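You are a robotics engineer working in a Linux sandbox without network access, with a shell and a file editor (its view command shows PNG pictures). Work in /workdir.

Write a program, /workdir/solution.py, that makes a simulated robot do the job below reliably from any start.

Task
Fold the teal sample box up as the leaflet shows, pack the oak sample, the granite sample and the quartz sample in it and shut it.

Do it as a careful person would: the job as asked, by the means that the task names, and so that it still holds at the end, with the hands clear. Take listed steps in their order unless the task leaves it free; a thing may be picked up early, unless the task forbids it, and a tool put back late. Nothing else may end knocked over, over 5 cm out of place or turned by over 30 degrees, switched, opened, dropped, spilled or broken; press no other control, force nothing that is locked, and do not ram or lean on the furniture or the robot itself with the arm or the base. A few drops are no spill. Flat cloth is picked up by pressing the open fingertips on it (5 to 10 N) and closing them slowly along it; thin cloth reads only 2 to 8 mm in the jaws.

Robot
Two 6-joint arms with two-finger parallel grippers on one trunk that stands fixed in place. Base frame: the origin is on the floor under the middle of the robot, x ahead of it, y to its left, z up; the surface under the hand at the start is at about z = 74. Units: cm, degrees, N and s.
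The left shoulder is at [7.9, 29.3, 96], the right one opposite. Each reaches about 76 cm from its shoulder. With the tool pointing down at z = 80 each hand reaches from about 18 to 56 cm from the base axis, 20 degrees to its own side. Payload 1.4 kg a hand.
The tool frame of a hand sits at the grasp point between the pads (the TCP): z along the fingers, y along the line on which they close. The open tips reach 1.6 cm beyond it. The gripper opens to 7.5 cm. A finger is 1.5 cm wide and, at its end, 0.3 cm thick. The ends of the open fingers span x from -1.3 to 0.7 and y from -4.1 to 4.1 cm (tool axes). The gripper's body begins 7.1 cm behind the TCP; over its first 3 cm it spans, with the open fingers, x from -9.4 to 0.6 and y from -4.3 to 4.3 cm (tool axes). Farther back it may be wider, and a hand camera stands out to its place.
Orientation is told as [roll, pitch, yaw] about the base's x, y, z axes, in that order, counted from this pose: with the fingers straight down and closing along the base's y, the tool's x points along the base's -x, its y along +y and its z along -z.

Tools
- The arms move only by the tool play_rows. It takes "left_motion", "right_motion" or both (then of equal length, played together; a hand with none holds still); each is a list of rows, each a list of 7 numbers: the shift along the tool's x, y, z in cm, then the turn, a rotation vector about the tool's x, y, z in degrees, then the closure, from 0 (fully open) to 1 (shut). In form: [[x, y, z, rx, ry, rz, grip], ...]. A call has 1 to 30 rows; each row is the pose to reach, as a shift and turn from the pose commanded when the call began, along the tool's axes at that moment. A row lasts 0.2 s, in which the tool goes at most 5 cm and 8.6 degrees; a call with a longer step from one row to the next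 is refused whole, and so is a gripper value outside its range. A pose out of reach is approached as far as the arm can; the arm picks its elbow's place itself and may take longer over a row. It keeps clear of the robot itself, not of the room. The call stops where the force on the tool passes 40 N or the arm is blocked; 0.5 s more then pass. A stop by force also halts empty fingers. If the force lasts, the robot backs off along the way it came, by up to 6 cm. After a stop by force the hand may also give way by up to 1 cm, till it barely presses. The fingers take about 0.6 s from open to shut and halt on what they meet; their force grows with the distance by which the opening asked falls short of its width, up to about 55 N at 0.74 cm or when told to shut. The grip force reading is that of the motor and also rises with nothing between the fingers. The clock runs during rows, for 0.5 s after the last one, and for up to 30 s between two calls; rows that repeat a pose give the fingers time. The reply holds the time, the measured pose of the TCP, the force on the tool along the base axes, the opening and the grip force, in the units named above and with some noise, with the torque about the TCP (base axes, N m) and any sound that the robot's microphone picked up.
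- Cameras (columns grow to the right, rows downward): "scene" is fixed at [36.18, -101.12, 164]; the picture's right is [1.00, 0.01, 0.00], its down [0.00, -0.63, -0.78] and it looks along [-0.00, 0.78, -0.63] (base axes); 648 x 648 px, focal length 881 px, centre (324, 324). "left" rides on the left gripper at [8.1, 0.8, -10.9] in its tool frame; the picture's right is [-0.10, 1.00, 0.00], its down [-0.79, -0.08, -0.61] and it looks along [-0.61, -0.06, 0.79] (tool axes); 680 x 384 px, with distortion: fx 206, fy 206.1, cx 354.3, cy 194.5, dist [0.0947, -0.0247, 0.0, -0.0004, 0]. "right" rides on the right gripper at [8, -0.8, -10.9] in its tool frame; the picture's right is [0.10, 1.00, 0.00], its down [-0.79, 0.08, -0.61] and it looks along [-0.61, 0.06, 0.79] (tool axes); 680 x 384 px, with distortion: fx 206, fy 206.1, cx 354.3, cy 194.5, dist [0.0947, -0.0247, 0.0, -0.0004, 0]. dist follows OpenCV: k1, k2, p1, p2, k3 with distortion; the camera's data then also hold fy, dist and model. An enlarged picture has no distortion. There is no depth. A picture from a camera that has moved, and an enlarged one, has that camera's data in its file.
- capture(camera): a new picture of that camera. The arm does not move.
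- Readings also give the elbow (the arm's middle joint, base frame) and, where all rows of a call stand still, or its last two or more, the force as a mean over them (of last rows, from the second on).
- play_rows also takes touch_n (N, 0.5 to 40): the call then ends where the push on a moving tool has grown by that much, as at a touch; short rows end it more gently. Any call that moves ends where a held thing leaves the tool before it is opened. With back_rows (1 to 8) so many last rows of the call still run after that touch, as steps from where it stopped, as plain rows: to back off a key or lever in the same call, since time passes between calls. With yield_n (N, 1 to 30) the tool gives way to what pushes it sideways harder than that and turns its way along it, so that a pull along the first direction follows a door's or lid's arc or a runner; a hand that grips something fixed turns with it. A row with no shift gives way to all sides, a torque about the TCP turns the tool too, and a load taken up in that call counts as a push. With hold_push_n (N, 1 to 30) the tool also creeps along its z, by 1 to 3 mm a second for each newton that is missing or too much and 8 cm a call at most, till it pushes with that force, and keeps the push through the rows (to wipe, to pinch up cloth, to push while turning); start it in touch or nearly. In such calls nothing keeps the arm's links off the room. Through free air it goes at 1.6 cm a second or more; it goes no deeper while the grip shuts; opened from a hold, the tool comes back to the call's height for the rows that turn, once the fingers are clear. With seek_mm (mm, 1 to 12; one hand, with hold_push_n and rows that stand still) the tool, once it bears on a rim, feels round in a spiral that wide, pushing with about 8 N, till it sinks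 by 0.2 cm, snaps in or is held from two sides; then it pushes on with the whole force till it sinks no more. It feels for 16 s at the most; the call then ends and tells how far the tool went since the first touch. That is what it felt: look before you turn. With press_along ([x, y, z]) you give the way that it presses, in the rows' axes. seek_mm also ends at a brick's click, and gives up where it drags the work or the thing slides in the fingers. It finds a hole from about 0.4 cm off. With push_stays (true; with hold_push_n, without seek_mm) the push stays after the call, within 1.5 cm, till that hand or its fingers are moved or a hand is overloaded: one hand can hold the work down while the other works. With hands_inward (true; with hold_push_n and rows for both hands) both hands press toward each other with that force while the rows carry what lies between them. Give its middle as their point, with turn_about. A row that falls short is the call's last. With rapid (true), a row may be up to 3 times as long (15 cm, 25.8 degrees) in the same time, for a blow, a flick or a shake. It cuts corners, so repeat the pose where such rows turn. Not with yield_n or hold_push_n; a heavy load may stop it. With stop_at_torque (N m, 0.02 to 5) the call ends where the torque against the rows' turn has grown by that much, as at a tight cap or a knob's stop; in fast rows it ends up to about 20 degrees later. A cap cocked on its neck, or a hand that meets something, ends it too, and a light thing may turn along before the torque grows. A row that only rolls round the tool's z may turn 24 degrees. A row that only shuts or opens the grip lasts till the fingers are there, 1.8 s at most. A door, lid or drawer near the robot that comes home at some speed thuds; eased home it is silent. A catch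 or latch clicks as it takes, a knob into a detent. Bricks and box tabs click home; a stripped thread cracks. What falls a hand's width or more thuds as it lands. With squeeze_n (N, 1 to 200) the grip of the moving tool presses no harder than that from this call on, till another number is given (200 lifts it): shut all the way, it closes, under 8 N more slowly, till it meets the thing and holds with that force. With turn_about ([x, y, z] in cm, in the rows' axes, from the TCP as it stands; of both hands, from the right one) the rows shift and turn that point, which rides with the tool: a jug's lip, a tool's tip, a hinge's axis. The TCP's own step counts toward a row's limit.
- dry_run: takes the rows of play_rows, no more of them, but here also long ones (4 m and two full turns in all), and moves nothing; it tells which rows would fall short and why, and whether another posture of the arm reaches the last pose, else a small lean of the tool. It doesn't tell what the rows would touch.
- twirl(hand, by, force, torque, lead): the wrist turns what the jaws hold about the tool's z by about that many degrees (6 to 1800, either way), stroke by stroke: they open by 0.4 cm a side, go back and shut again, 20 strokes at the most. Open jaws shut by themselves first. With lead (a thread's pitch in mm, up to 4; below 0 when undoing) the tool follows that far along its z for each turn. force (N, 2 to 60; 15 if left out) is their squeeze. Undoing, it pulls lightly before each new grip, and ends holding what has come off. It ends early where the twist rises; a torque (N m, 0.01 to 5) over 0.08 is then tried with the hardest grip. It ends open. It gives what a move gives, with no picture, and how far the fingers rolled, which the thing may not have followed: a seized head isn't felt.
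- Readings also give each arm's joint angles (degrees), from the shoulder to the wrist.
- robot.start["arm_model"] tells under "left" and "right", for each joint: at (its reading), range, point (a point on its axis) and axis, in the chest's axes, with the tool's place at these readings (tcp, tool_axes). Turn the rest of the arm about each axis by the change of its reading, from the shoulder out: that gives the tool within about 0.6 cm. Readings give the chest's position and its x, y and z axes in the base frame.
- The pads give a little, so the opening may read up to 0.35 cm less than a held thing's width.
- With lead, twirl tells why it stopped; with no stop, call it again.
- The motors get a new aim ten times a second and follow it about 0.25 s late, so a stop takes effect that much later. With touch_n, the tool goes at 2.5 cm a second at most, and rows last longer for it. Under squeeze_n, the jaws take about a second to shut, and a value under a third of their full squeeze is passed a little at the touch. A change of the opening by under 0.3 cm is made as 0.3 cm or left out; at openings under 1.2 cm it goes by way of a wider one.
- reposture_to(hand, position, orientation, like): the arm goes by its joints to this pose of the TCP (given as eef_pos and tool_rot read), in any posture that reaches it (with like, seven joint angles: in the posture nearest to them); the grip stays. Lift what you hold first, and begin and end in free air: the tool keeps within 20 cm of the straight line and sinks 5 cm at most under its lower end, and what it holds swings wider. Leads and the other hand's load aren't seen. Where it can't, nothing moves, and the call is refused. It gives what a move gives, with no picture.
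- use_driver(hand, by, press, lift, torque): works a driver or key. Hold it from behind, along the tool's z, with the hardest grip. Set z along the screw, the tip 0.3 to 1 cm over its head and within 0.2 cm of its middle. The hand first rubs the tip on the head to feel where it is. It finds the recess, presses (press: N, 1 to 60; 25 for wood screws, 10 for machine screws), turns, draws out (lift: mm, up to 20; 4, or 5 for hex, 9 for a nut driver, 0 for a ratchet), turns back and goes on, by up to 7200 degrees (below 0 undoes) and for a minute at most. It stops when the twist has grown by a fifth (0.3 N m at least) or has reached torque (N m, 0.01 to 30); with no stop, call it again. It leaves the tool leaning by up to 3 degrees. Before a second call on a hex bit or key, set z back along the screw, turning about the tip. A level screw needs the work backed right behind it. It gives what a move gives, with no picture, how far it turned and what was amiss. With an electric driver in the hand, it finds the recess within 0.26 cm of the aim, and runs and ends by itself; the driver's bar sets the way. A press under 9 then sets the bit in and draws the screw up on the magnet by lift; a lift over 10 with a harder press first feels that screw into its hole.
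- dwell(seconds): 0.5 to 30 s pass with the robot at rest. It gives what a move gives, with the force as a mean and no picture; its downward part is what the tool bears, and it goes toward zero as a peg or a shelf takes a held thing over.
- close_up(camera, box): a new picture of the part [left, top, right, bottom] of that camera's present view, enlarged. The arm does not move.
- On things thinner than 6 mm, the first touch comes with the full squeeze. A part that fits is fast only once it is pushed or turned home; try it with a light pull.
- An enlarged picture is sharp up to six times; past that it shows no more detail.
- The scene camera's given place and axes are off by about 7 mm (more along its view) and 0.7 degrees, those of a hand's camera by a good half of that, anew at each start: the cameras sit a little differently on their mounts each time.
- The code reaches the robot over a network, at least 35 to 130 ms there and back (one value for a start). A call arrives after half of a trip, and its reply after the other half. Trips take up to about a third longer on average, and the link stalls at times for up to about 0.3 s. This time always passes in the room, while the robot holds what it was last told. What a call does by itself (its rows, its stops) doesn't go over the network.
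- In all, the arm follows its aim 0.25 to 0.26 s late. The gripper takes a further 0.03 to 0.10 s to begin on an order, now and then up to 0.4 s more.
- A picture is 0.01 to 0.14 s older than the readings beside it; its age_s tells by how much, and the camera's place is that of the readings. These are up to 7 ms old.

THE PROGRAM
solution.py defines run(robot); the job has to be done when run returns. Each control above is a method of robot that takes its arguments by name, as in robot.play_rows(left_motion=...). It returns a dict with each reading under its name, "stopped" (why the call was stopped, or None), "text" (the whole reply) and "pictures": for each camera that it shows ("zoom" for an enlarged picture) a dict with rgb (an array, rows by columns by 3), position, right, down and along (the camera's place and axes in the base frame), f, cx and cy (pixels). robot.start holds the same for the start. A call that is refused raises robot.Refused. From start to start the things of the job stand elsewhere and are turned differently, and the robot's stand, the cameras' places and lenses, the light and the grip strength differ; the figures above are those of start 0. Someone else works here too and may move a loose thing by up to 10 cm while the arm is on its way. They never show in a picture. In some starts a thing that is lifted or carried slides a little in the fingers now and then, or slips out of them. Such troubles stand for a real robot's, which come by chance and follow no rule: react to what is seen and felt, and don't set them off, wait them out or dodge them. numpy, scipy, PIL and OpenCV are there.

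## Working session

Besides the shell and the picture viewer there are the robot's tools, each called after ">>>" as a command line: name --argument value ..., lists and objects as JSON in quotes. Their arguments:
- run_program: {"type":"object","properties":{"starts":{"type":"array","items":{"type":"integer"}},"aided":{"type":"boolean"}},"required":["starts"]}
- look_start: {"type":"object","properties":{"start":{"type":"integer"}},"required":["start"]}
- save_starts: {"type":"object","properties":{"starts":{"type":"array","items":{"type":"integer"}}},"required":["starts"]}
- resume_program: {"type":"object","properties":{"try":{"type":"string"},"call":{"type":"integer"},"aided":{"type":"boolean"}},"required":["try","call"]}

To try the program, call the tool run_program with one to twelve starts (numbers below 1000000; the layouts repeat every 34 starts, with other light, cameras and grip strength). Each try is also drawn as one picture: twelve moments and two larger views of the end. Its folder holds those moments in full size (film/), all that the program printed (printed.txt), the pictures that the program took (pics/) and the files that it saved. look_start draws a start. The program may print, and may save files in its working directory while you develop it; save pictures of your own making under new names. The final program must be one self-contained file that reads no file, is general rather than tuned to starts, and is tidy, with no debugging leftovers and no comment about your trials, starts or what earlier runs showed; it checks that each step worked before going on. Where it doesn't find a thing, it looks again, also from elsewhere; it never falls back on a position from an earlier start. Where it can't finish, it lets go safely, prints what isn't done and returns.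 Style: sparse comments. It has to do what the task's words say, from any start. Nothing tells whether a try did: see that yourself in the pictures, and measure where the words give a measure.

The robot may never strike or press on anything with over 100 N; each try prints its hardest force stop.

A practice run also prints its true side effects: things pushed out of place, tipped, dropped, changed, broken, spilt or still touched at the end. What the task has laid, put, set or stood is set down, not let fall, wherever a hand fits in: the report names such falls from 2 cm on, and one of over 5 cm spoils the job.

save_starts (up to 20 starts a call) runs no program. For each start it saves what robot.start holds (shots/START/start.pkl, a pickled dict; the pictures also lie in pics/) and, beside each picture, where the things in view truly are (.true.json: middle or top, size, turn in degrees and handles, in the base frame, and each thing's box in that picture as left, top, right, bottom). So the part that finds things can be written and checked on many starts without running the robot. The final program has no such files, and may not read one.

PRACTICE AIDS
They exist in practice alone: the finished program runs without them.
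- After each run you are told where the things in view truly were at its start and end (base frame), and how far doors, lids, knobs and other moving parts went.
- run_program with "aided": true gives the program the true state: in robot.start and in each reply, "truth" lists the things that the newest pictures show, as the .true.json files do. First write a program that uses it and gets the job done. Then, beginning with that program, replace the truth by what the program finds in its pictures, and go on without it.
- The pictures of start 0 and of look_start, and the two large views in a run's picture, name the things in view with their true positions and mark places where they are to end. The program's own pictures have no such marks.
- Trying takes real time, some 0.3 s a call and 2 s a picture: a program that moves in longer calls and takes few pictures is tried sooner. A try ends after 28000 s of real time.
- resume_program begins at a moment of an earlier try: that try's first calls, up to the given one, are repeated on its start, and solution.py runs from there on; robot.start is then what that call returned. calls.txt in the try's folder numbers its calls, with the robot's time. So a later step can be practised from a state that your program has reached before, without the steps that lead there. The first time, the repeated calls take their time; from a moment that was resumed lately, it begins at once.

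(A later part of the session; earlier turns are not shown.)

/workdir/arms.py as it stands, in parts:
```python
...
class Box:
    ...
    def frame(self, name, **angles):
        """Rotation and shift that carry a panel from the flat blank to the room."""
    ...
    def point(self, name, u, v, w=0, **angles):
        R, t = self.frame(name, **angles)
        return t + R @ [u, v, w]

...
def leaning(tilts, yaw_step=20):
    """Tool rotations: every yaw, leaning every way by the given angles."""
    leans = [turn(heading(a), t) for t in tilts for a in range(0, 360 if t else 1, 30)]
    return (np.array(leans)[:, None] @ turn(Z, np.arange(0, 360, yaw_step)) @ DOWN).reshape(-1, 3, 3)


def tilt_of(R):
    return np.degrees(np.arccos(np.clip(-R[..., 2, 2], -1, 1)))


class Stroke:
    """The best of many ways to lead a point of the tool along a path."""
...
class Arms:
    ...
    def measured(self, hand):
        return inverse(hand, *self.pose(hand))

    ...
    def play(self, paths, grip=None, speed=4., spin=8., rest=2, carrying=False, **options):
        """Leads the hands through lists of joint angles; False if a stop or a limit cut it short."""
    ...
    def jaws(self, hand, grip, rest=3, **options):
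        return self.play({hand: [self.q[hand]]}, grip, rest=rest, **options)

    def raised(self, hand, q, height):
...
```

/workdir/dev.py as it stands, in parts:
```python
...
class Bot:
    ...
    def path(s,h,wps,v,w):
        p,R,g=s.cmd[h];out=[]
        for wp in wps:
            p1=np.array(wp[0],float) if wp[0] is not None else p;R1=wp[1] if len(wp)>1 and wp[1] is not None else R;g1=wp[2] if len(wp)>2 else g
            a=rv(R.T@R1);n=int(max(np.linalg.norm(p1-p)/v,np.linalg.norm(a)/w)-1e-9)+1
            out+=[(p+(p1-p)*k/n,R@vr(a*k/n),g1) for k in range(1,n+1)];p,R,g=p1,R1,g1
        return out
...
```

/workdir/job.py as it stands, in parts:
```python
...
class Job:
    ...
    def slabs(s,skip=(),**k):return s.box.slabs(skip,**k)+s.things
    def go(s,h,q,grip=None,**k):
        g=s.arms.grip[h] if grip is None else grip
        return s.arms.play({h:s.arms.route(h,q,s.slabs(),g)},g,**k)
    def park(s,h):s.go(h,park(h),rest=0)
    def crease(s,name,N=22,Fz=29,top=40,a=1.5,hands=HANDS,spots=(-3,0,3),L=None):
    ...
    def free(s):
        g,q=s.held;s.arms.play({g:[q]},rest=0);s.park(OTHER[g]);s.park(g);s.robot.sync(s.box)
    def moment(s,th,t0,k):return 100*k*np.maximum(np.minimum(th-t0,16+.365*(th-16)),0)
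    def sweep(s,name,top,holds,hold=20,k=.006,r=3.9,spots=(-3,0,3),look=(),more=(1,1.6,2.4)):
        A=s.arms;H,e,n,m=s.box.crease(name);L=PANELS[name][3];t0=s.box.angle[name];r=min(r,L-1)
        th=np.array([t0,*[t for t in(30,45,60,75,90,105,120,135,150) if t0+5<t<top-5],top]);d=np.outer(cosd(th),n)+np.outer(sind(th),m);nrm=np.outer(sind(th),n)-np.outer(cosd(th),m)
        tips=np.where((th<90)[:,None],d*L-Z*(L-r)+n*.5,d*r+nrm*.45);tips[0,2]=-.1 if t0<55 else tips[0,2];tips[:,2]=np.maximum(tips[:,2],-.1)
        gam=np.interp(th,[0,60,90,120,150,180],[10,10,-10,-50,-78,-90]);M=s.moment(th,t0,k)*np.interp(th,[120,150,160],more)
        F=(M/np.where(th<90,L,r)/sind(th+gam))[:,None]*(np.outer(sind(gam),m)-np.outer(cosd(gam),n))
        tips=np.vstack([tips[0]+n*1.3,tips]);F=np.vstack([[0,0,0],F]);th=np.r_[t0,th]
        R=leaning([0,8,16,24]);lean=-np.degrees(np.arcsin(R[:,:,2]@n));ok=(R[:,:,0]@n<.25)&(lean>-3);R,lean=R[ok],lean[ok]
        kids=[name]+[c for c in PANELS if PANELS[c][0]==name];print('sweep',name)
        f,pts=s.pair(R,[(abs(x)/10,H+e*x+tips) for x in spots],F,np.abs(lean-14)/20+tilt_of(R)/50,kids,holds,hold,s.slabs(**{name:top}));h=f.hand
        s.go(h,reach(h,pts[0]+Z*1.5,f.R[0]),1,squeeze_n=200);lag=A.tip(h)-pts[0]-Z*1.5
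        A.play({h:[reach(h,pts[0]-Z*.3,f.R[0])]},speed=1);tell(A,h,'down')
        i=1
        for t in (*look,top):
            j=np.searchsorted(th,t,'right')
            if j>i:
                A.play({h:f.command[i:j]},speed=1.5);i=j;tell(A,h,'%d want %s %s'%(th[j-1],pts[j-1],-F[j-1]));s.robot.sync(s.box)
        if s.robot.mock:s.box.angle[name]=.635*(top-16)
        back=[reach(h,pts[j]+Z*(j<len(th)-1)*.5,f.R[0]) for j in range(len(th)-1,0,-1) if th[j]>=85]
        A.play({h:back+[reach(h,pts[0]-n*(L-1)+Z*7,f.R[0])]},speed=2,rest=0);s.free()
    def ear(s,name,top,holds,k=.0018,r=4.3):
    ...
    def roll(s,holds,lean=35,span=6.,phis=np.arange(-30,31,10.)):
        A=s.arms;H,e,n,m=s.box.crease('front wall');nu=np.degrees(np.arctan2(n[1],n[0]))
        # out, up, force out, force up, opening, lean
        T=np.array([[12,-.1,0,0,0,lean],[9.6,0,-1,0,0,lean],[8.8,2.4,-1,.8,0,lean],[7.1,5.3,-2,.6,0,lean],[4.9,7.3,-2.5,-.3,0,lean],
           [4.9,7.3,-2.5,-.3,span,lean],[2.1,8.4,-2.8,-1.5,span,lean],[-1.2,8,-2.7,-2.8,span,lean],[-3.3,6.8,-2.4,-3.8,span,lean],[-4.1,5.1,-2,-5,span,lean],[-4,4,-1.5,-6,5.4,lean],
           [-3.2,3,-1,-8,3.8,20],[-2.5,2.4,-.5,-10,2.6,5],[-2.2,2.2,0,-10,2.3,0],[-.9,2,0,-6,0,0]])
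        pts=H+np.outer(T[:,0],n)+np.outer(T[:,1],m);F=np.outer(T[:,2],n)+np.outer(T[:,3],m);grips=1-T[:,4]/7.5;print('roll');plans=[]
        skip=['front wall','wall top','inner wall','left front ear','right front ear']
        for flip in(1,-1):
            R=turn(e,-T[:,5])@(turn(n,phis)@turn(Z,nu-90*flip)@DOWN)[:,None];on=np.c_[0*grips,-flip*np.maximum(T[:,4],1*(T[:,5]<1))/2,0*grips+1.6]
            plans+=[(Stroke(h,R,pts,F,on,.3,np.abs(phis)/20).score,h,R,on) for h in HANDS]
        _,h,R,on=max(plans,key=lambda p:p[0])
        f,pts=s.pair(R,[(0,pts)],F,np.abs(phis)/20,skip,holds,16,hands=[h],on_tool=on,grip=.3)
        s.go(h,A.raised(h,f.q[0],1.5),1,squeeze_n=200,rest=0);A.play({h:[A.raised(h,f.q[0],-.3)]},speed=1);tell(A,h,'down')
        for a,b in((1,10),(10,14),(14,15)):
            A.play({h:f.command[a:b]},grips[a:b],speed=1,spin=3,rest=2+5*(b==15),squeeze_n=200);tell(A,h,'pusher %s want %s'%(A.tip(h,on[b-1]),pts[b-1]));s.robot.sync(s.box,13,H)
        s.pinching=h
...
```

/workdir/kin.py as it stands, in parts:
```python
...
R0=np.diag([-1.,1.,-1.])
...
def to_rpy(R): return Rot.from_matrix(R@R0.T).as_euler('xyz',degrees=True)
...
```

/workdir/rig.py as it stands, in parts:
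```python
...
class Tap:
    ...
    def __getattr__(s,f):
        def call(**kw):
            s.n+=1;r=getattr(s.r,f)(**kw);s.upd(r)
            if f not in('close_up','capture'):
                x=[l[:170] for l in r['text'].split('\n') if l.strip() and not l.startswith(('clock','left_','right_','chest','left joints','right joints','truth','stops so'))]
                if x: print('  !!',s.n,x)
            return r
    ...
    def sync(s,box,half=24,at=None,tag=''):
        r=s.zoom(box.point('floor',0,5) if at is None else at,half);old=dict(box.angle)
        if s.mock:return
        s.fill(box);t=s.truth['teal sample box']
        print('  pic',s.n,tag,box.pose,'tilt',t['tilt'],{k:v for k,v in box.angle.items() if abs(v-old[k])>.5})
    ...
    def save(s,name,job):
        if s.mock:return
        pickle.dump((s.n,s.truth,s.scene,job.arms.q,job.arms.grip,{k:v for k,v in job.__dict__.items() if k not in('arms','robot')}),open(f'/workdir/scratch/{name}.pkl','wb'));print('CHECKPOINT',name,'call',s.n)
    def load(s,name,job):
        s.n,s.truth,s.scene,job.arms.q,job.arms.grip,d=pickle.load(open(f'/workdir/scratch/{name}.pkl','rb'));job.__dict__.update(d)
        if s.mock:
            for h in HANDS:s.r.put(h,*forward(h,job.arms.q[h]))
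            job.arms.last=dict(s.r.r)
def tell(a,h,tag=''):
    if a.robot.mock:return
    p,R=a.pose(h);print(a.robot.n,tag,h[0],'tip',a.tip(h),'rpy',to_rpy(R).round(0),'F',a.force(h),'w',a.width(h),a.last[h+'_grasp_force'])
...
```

```bash
cd /workdir
python - <<'E'
s=open('job.py').read()
s=s.replace("more=(1,1.6,2.4)","more=(1,1.8,2.8)").replace("A.play({h:f.command[i:j]},speed=1.5);i=j","A.play({h:f.command[i:j]},speed=1.5,rest=8);i=j")
s=s.replace("((1,10),(10,14),(14,15))","((1,3),(3,5),(5,6),(6,8),(8,10),(10,12),(12,14),(14,15))")
s=s.replace("[9.6,0,-1,0,0,lean],[8.8,2.4,-1,.8,0,lean],[7.1,5.3,-2,.6,0,lean]","[9.2,0,-1,0,0,lean],[8.7,2.6,-1,1.2,0,lean],[7.1,5.3,-2,.8,0,lean]")
s+='''    def nudge(s,force=4):
        A=s.arms;plans=[];R0=leaning([0,10,20])
        for names in(('left side','right side'),('right side','left side')):
            for v in(-4,0,4):
                fs=[]
                for h,name in zip(HANDS,names):
                    H,e,n,m=s.box.crease(name);P=H+m*3.8+s.box.frame('floor')[0][:,1]*v;R=R0[R0[:,:,0]@n<.25]
                    fs.append(Stroke(h,R,[P+n*2.8,P+n*.5],[0*n,-n*force],cost=tilt_of(R)/20,slabs=s.slabs([name]),avoid=fs[0].swept if fs else None))
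                plans.append((fs[0].score+fs[1].score-abs(v)/8,fs))
        fs=max(plans,key=lambda p:p[0])[1];print('nudge',[(to_rpy(f.R[0]).round(0),round(f.margin,1)) for f in fs])
        for f in fs:s.go(f.hand,f.q[0],1,squeeze_n=200,rest=0)
        A.play({f.hand:f.command[1:] for f in fs},speed=1,rest=3)
        for h in HANDS:tell(A,h)
        s.robot.sync(s.box);A.play({f.hand:[f.q[0],A.raised(f.hand,f.q[0],4)] for f in fs},speed=2,rest=0)
        for h in HANDS:s.park(h)
        s.robot.sync(s.box)
    def leave(s):
        A=s.arms;h=s.pinching;A.play({h:[A.measured(h)]});A.jaws(h,.1);A.play({h:[A.raised(h,A.q[h],7)]},rest=0);s.free()
'''
open('job.py','w').write(s)
s=open('rig.py').read()
s=s.replace("if x: print('  !!',s.n,x)","x+=[f'{k}={r[k]}' for k in r if 'sound' in k or 'hear' in k]\n                if x: print('  !!',s.n,x)")
open('rig.py','w').write(s)
E
cat > solution.py <<'E'
import sys;sys.path.insert(0,'/workdir')
from job import *
def run(robot):
    robot=Tap(robot);j=Job(robot);robot.load('a2',j);b=j.box
    fl=lambda us,vs:[b.point('floor',u,v,.15) for u in us for v in vs]
    j.sweep('left side',160,fl((5,3),(-4,0,4)),hold=14,r=4.1)
    j.sweep('right side',160,fl((-5,-3),(-4,0,4)),hold=14,r=4.1)
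    robot.save('e2',j)
    for e in('left front ear','right front ear'):j.ear(e,146,fl((-5,0,5),(0,5,11)))
    robot.save('e3',j)
    j.crease('wall top',top=52,a=1.7,L=5.48,spots=(-1,1),N=18,Fz=25)
    j.nudge()
    robot.save('e3b',j)
    j.roll(fl((-4,0,4),(6,11)))
    robot.save('e4',j)
    j.leave()
    robot.save('e5',j)
E
python rig.py 2
```

```text
sweep left side
 pair right [27.4  1.8 77.9] [-12. -10.  81.] margin 2.7 holder [44.9  6.8 74.3] [-0.  0. 60.] 2.1
sweep right side
 pair left [52.3  3.1 78. ] [-1.  8. 80.] margin 2.8 holder [35.1  2.2 74.3] [ 15.   0. -60.] 2.2
ear left front ear
 pair right [28.9 -9.6 77. ] [  0.   0. -60.] margin 4.2 holder [34.8  7.2 74.3] [-15.  -0.  -0.] 2.1
ear right front ear
 pair right [52.7 -8.3 77. ] [  0.   0. -80.] margin 1.9 holder [40.1  2.5 74.3] [  15.   -0. -120.] 2.2
crease wall top left flip -1 phi 25.0 margin 2.0
MOCK LIMIT left [30.6  0.6 72.3] [-44.1  42.4  97.6  29.    1.3 -55.8] -0.07999999999999996
nudge [(array([-10.,   0.,  60.]), np.float64(2.1)), (array([ -0.,  -0., 100.]), np.float64(2.2))]
MOCK LIMIT left [30.6  0.6 72.3] [-44.1  42.4  97.6  29.    1.3 -55.8] -0.07999999999999996
MOCK LIMIT left [30.   1.1 72.1] [-44.3  42.1  98.7  29.2   1.  -55.6] -0.07999999999999996
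MOCK LIMIT left [31.2 -0.2 72.6] [-44.2  42.7  96.1  29.1   1.5 -56.2] -0.02330548016334244
MOCK LIMIT left [31.2 -0.2 72.6] [-44.2  42.7  96.1  29.1   1.5 -56.2] -0.023305480163338888
roll
 pair right [ 41.2 -17.6  74.1] [35. -0.  3.] margin 2.3 holder [39.8  8.5 74.3] [-0.  0. 60.] 2.9
MOCK LIMIT left [31.2 -0.2 72.6] [-44.2  42.7  96.1  29.1   1.5 -56.2] -0.02330548016334244
MOCK LIMIT left [31.1 -0.1 73.3] [-44.2  41.2  96.5  30.2   1.5 -56.1] -0.07999999999999996
MOCK LIMIT left [30.7  0.4 76.4] [-44.1  35.5  97.7  34.7   1.5 -56. ] -0.07999999999999996
mock done 6 s
```

```bash
cd /workdir; ls; cat solution.py
```

```text
__pycache__
ak.py
arms.py
core.py
dev.py
job.py
kin.py
lib.py
log.pkl
mock.py
pics
probes.pkl
rig.py
runs
scratch
shots
solution.py
start0
tools
import sys;sys.path.insert(0,'/workdir')
from job import *
def run(robot):
    robot=Tap(robot);j=Job(robot);robot.load('a2',j);b=j.box
    fl=lambda us,vs:[b.point('floor',u,v,.15) for u in us for v in vs]
    j.sweep('left side',160,fl((5,3),(-4,0,4)),hold=14,r=4.1)
    j.sweep('right side',160,fl((-5,-3),(-4,0,4)),hold=14,r=4.1)
    robot.save('e2',j)
    for e in('left front ear','right front ear'):j.ear(e,146,fl((-5,0,5),(0,5,11)))
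    robot.save('e3',j)
    j.crease('wall top',top=52,a=1.7,L=5.48,spots=(-1,1),N=18,Fz=25)
    j.nudge()
    robot.save('e3b',j)
    j.roll(fl((-4,0,4),(6,11)))
    robot.save('e4',j)
    j.leave()
    robot.save('e5',j)
```

```bash
cd /workdir; cat core.py; cat arms.py
```

```text
import numpy as np
from scipy.spatial.transform import Rotation

HANDS = ('left', 'right')
OTHER = {'left': 'right', 'right': 'left'}
SHOULDER = {'left': np.array([6, 30, 96.]), 'right': np.array([6, -30, 96.])}
X, Y, Z = np.eye(3)
DOWN = np.diag([-1., 1., -1.])
TABLE = 74.0
LINKS = 2.0, 26.4, 25.22, 7.35
WRIST = np.array([-4.4, 0, -16.63])
Q_MIN = np.radians([-140, -88, 0, -74, -88, -118])
Q_MAX = np.radians([140, 118, 161, 101.5, 88, 118])
STIFFNESS = np.array([8000, 8000, 8000, 1000, 1000, 1000.])
TIP = np.array([0, 0, 1.6])


def dot(a, b):
    return (a * b).sum(-1)


def norm(a):
    return np.linalg.norm(a, axis=-1)


def apply(R, v):
    return (R @ np.asarray(v, float)[..., None])[..., 0]


def turn(axis, degrees):
    w = np.asarray(axis, float) * np.asarray(degrees, float)[..., None]
    return Rotation.from_rotvec(w.reshape(-1, 3), degrees=True).as_matrix().reshape(w.shape + (3,))


def rotvec(R):
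    return Rotation.from_matrix(R).as_rotvec(degrees=True)


def heading(degrees):
    a = np.radians(degrees)
    return np.stack([np.cos(a), np.sin(a), 0 * a], -1)


def sind(a):
    return np.sin(np.radians(a))


def cosd(a):
    return np.cos(np.radians(a))


def inverse(hand, p, R):
    """Joint angles for tool poses; a negative elbow angle means out of reach."""
    off, upper, fore, short = LINKS
    w = p + R @ WRIST - SHOULDER[hand]
    a = np.arctan2(w[..., 1], w[..., 0])
    out, side, z = heading(np.degrees(a)), heading(np.degrees(a) + 90), R[..., 2]
    t = np.arctan2(dot(z, out), z[..., 2]) % (2 * np.pi)
    axis = np.cross(out * np.sin(t)[..., None] + Z * np.cos(t)[..., None], side)
    r, h = dot(w, out) - short * np.sin(t) - off, w[..., 2] - short * np.cos(t)
    c = (r * r + h * h - upper ** 2 - fore ** 2) / (2 * upper * fore)
    b = np.arccos(np.clip(c, -1, 1))
    s = np.arctan2(r, h) - np.arctan2(fore * np.sin(b), upper + fore * np.cos(b))
    return np.stack([a, s, b - np.maximum(c - 1, 0), t - s - b, -np.arcsin(np.clip(dot(z, side), -1, 1)),
                     np.arctan2(dot(R[..., 1], axis), -dot(R[..., 0], axis))], -1)


def chain(hand, q):
    """Tool position and rotation, and the joints' points and axes."""
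    off, upper, fore, short = LINKS
    out, side = heading(np.degrees(q[..., 0])), heading(np.degrees(q[..., 0]) + 90)
    pitch = np.cumsum(q[..., 1:4], -1)[..., None]
    d = out[..., None, :] * np.sin(pitch) + Z * np.cos(pitch)
    root = SHOULDER[hand] + off * out
    elbow = root + upper * d[..., 0, :]
    bend = elbow + fore * d[..., 1, :]
    wrist = bend + short * d[..., 2, :]
    axis = np.cross(d[..., 2, :], side)
    z = d[..., 2, :] * np.cos(q[..., 4:5]) - side * np.sin(q[..., 4:5])
    w, c, s = np.cross(z, axis), np.cos(q[..., 5:]), np.sin(q[..., 5:])
    R = np.stack([-axis * c - w * s, axis * s - w * c, z], -1)
    points = np.stack([SHOULDER[hand] + 0 * out, root, elbow, bend, wrist, wrist], -2)
    return wrist - R @ WRIST, R, points, np.stack([Z + 0 * out, side, side, side, -axis, z], -2)


def forward(hand, q):
    return chain(hand, q)[:2]


def reach(hand, point, R, on_tool=TIP):
    return inverse(hand, point - apply(R, on_tool), R)


def loaded(hand, q, point, force):
    """The command that makes the soft arm exert a force at a point while it stands at q."""
    _, _, points, axes = chain(hand, q)
    torque = np.cross(np.asarray(point)[..., None, :] - points, np.asarray(force, float)[..., None, :])
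    return q + dot(torque, axes) / STIFFNESS


def slack(q):
    room = np.degrees(np.minimum(q - Q_MIN, Q_MAX - q))
    room[..., 2] = (room[..., 2] - 12) / 2
    return room.min(-1)


def row_of_balls(a, b, count, radius):
    return np.c_[np.linspace(a, b, count), np.full(count, radius)]


FINGER = np.vstack([row_of_balls([0, .2, 1.2], [-.3, 1, -5], 4, .56), row_of_balls([-8.5, 1, -5.5], [-2.4, .6, -1.3], 3, .56)])
BODY = np.vstack([row_of_balls([-1.2, s, -8.6], [-7.6, s, -8.6], 3, .7) for s in (3.26, -3.26)]
                 + [row_of_balls([-4.4, 0, -10], [-4.4, 0, -17], 3, .8), row_of_balls([10.4, 0, -8.6], [1, 0, -12.5], 4, .75)])
RADII = np.r_[FINGER[:, 3], FINGER[:, 3], BODY[:, 3], 3.7, 3.8, 5, [3.3] * 6]


def balls(hand, q, grip):
    p, R, points, axes = chain(hand, q)
    finger = FINGER[:, :3] + 3.75 * (1 - grip) * Y
    on_tool = np.vstack([finger, finger * [1, -1, 1], BODY[:, :3]])
    elbow, bend, wrist = (points[..., i, :] for i in (2, 3, 4))
    arm = [wrist - 6.37 * axes[..., 4, :], wrist - 1.69 * axes[..., 4, :], bend]
    arm += [elbow + (bend - elbow) * s for s in np.linspace(0, .85, 6)]
    return np.concatenate([p[..., None, :] + on_tool @ np.swapaxes(R, -1, -2), np.stack(arm, -2)], -2)


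def trunk_gap(B):
    return (np.hypot(np.maximum(B[..., 0] - 19.87, 0), np.maximum(np.abs(B[..., 2] - 83.9) - 4.25, 0)) - RADII + .67).min(-1)


def arm_gap(A, B):
    """Least gap between each set of balls in A and all the sets in B."""
    B, radii = B.reshape(-1, 3), np.tile(RADII, B.size // 3 // len(RADII))
    square = dot(A, A)[..., None] + dot(B, B) - 2 * A @ B.T
    return ((np.sqrt(np.maximum(square, 0)) - radii).min(-1) - RADII).min(-1)
import re
from core import *

CARD = 0.3
# name: parent, middle of the crease and outward heading on the flat blank, length, extent along the crease
PANELS = {
    'floor': (None, (0, -8.15), 90, 16.3, 9.65),
    'left side': ('floor', (-9.65, 0), 180, 4.95, 7.81),
    'right side': ('floor', (9.65, 0), 0, 4.95, 7.81),
    'left front ear': ('left side', (-12.17, -7.81), -90, 6.1, 2.28),
    'right front ear': ('right side', (12.17, -7.81), -90, 6.1, 2.28),
    'left back ear': ('left side', (-12.17, 7.81), 90, 5.7, 2.28),
    'right back ear': ('right side', (12.17, 7.81), 90, 5.7, 2.28),
    'front wall': ('floor', (0, -8.15), -90, 4.92, 9.6),
    'wall top': ('front wall', (0, -13.07), -90, .68, 9.3),
    'inner wall': ('wall top', (0, -13.75), -90, 4.8, 9.3),
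    'back wall': ('floor', (0, 8.15), 90, 4.91, 9.6),
    'lid': ('back wall', (0, 13.06), 90, 15.29, 9.21),
    'left lid wing': ('lid', (-9.21, 21), 180, 4.1, 6.5),
    'right lid wing': ('lid', (9.21, 21), 0, 4.1, 6.5),
    'lid flap': ('lid', (0, 28.35), 90, 4.05, 8.6),
}


class Box:
    def __init__(self, x, y, yaw):
        self.pose = np.array([x, y, yaw], float)
        self.angle = dict.fromkeys(PANELS, 0.)

    def frame(self, name, **angles):
        """Rotation and shift that carry a panel from the flat blank to the room."""
        parent, middle, out = PANELS[name][:3]
        if parent is None:
            return turn(Z, self.pose[2]), np.array([*self.pose[:2], TABLE + CARD / 2])
        R, t = self.frame(parent, **angles)
        fold, middle = turn(heading(out - 90), angles.get(name, self.angle[name])), np.array([*middle, 0])
        return R @ fold, t + R @ (middle - fold @ middle)

    def point(self, name, u, v, w=0, **angles):
        R, t = self.frame(name, **angles)
        return t + R @ [u, v, w]

    def crease(self, name, **angles):
        """Middle of a panel's crease, its axis, and the parent's outward direction and inner normal."""
        parent, middle, out = PANELS[name][:3]
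        R, t = self.frame(parent, **angles)
        return t + R @ [*middle, 0], R @ heading(out - 90), R @ heading(out), R[:, 2]

    def slabs(self, skip=(), **angles):
        found = []
        for name, (_, middle, out, length, half) in PANELS.items():
            if name not in skip:
                R, t = self.frame(name, **angles)
                centre = t + R @ ([*middle, 0] + heading(out) * length / 2)
                axes, size = R @ turn(Z, out), np.array([length / 2, half, CARD / 2])
                if centre[2] + np.abs(axes[2]) @ size > TABLE + .6:
                    found.append((centre, axes, size))
        return found


def room_gap(B, slabs):
    gap = (B[..., 2] - TABLE - RADII)[..., BULK].min(-1)
    for centre, axes, size in slabs:
        d = np.abs((B - centre) @ axes) - size
        gap = np.minimum(gap, (norm(np.maximum(d, 0)) + np.minimum(d.max(-1), 0) - RADII).min(-1))
    return gap


BULK = np.ones(len(RADII), bool)
BULK[[0, 1, 6, 7, 8, 13]] = False


def leaning(tilts, yaw_step=20):
    """Tool rotations: every yaw, leaning every way by the given angles."""
    leans = [turn(heading(a), t) for t in tilts for a in range(0, 360 if t else 1, 30)]
    return (np.array(leans)[:, None] @ turn(Z, np.arange(0, 360, yaw_step)) @ DOWN).reshape(-1, 3, 3)


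def tilt_of(R):
    return np.degrees(np.arccos(np.clip(-R[..., 2, 2], -1, 1)))


class Stroke:
    """The best of many ways to lead a point of the tool along a path."""

    def __init__(self, hand, rotations, points, forces=(0, 0, 0), on_tool=TIP, grip=1, cost=0, slabs=(), avoid=None):
        points = np.asarray(points, float)
        R = rotations if rotations.ndim == 4 else rotations[:, None]
        q = reach(hand, points, R + np.zeros(points.shape + (3,)), on_tool)
        command = loaded(hand, q, points, np.broadcast_to(forces, points.shape))
        margin = np.minimum(slack(q), slack(command)).min(-1) / 4
        cost = cost + 0 * margin
        keep = np.argsort(cost - np.minimum(margin, 2))[:300]
        q, command, margin, cost = q[keep], command[keep], margin[keep], cost[keep]
        true, told = balls(hand, q, grip), balls(hand, command, grip)
        margin = np.minimum(margin, np.minimum(trunk_gap(told) + .5, room_gap(true, slabs) + 1).min(-1))
        if avoid is not None:
            margin = np.minimum(margin, np.minimum(arm_gap(true, avoid[0]), arm_gap(told, avoid[1])).min(-1) - .5)
        score = np.minimum(margin, 2) + 3 * np.minimum(margin - 1, 0) - cost
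        i = np.argmax(score)
        self.hand, self.grip, self.score, self.margin, self.choice = hand, grip, score[i], margin[i], keep[i]
        self.q, self.command, self.swept = q[i], command[i], (true[i], told[i])
        self.R = forward(hand, self.q)[1]


class Arms:
    def __init__(self, robot):
        self.robot, self.last = robot, robot.start
        self.q = {h: self.measured(h) for h in HANDS}
        self.grip = dict.fromkeys(HANDS, 0.)

    def pose(self, hand):
        R = Rotation.from_euler('xyz', self.last[hand + '_tool_rot'], degrees=True).as_matrix() @ DOWN
        return np.array(self.last[hand + '_eef_pos']), R

    def measured(self, hand):
        return inverse(hand, *self.pose(hand))

    def tip(self, hand, on_tool=TIP):
        p, R = self.pose(hand)
        return p + R @ on_tool

    def force(self, hand):
        return np.array(self.last.get(hand + '_mean force', self.last[hand + '_wrist_force']))

    def width(self, hand):
        return self.last[hand + '_gripper_width']

    def steps(self, hand, path, grips, speed, spin):
        rows, now = [], np.r_[self.q[hand], self.grip[hand] if np.ndim(grips) else grips]
        for goal in np.c_[path, np.broadcast_to(grips, len(path))]:
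            for count in range(1, 200):
                between = np.linspace(now, goal, count + 1)
                p, R = forward(hand, between[:, :6])
                if norm(np.diff(p, axis=0)).max() <= speed and norm(rotvec(np.swapaxes(R[:-1], 1, 2) @ R[1:])).max() <= spin:
                    break
            rows += list(between[1:])
            now = goal
        return rows

    def play(self, paths, grip=None, speed=4., spin=8., rest=2, carrying=False, **options):
        """Leads the hands through lists of joint angles; False if a stop or a limit cut it short."""
        rows = {h: self.steps(h, path, self.grip[h] if grip is None else grip, speed, spin) for h, path in paths.items()}
        count = max(map(len, rows.values())) + rest
        rows = {h: np.array(r + r[-1:] * (count - len(r))) for h, r in rows.items()}
        for first in range(0, count, 30):
            part, motion = {h: r[first:first + 30] for h, r in rows.items()}, {}
            for h, r in part.items():
                (p0, R0), (p, R) = forward(h, self.q[h]), forward(h, r[:, :6])
                motion[h + '_motion'] = np.c_[(p - p0) @ R0, rotvec(R0.T @ R), r[:, 6].clip(0, 1)].tolist()
            self.last = self.robot.play_rows(**motion, **options)
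            cut = self.last['stopped'] or 'short by' in self.last['text']
            for h, r in part.items():
                self.q[h], self.grip[h] = self.measured(h) if cut else r[-1, :6], r[-1, 6]
            if cut and not carrying and 'left the tool' in self.last['text']:
                at = first + int(re.search(r'in row (\d+)', self.last['text'])[1])
                left = {h: r[min(at, count - 1):] for h, r in rows.items()}
                return self.play({h: r[:, :6] for h, r in left.items()}, next(iter(left.values()))[:, 6], speed, spin, 0, **options)
            if cut:
                return False
        return True

    def jaws(self, hand, grip, rest=3, **options):
        return self.play({hand: [self.q[hand]]}, grip, rest=rest, **options)

    def raised(self, hand, q, height):
        p, R = forward(hand, q)
        for back in (0, 2, 4, 7):
            for rise in (height, .7 * height):
                up = inverse(hand, p + Z * rise - back * heading(np.degrees(q[0])), R)
                if slack(up) > 0:
                    return up
        return q

    def route(self, hand, goal, slabs, grip):
        """A free way through the air to a goal, coming down from above."""
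        other = balls(OTHER[hand], self.q[OTHER[hand]], self.grip[OTHER[hand]])
        best = None
        for clear in (7, 12, 20):
            ends = [self.raised(hand, q, max(TABLE + clear - forward(hand, q)[0][2], 0)) for q in (self.q[hand], goal)]
            for via in ([], [park(hand)]):
                way = [ends[0], *via, ends[1]]
                B = balls(hand, np.concatenate([np.linspace(a, b, 14) for a, b in zip(way, way[1:])]), grip)
                gap = min(trunk_gap(B).min() + .5, room_gap(B, slabs).min() - .5, arm_gap(B, other).min() - .5)
                if gap > 1:
                    return way + [goal]
                if best is None or gap > best[0]:
                    best = gap, way + [goal]
        return best[1]


def park(hand):
    side = 1 if hand == 'left' else -1
    return inverse(hand, np.array([33, side * 30, 94.]), DOWN)
```

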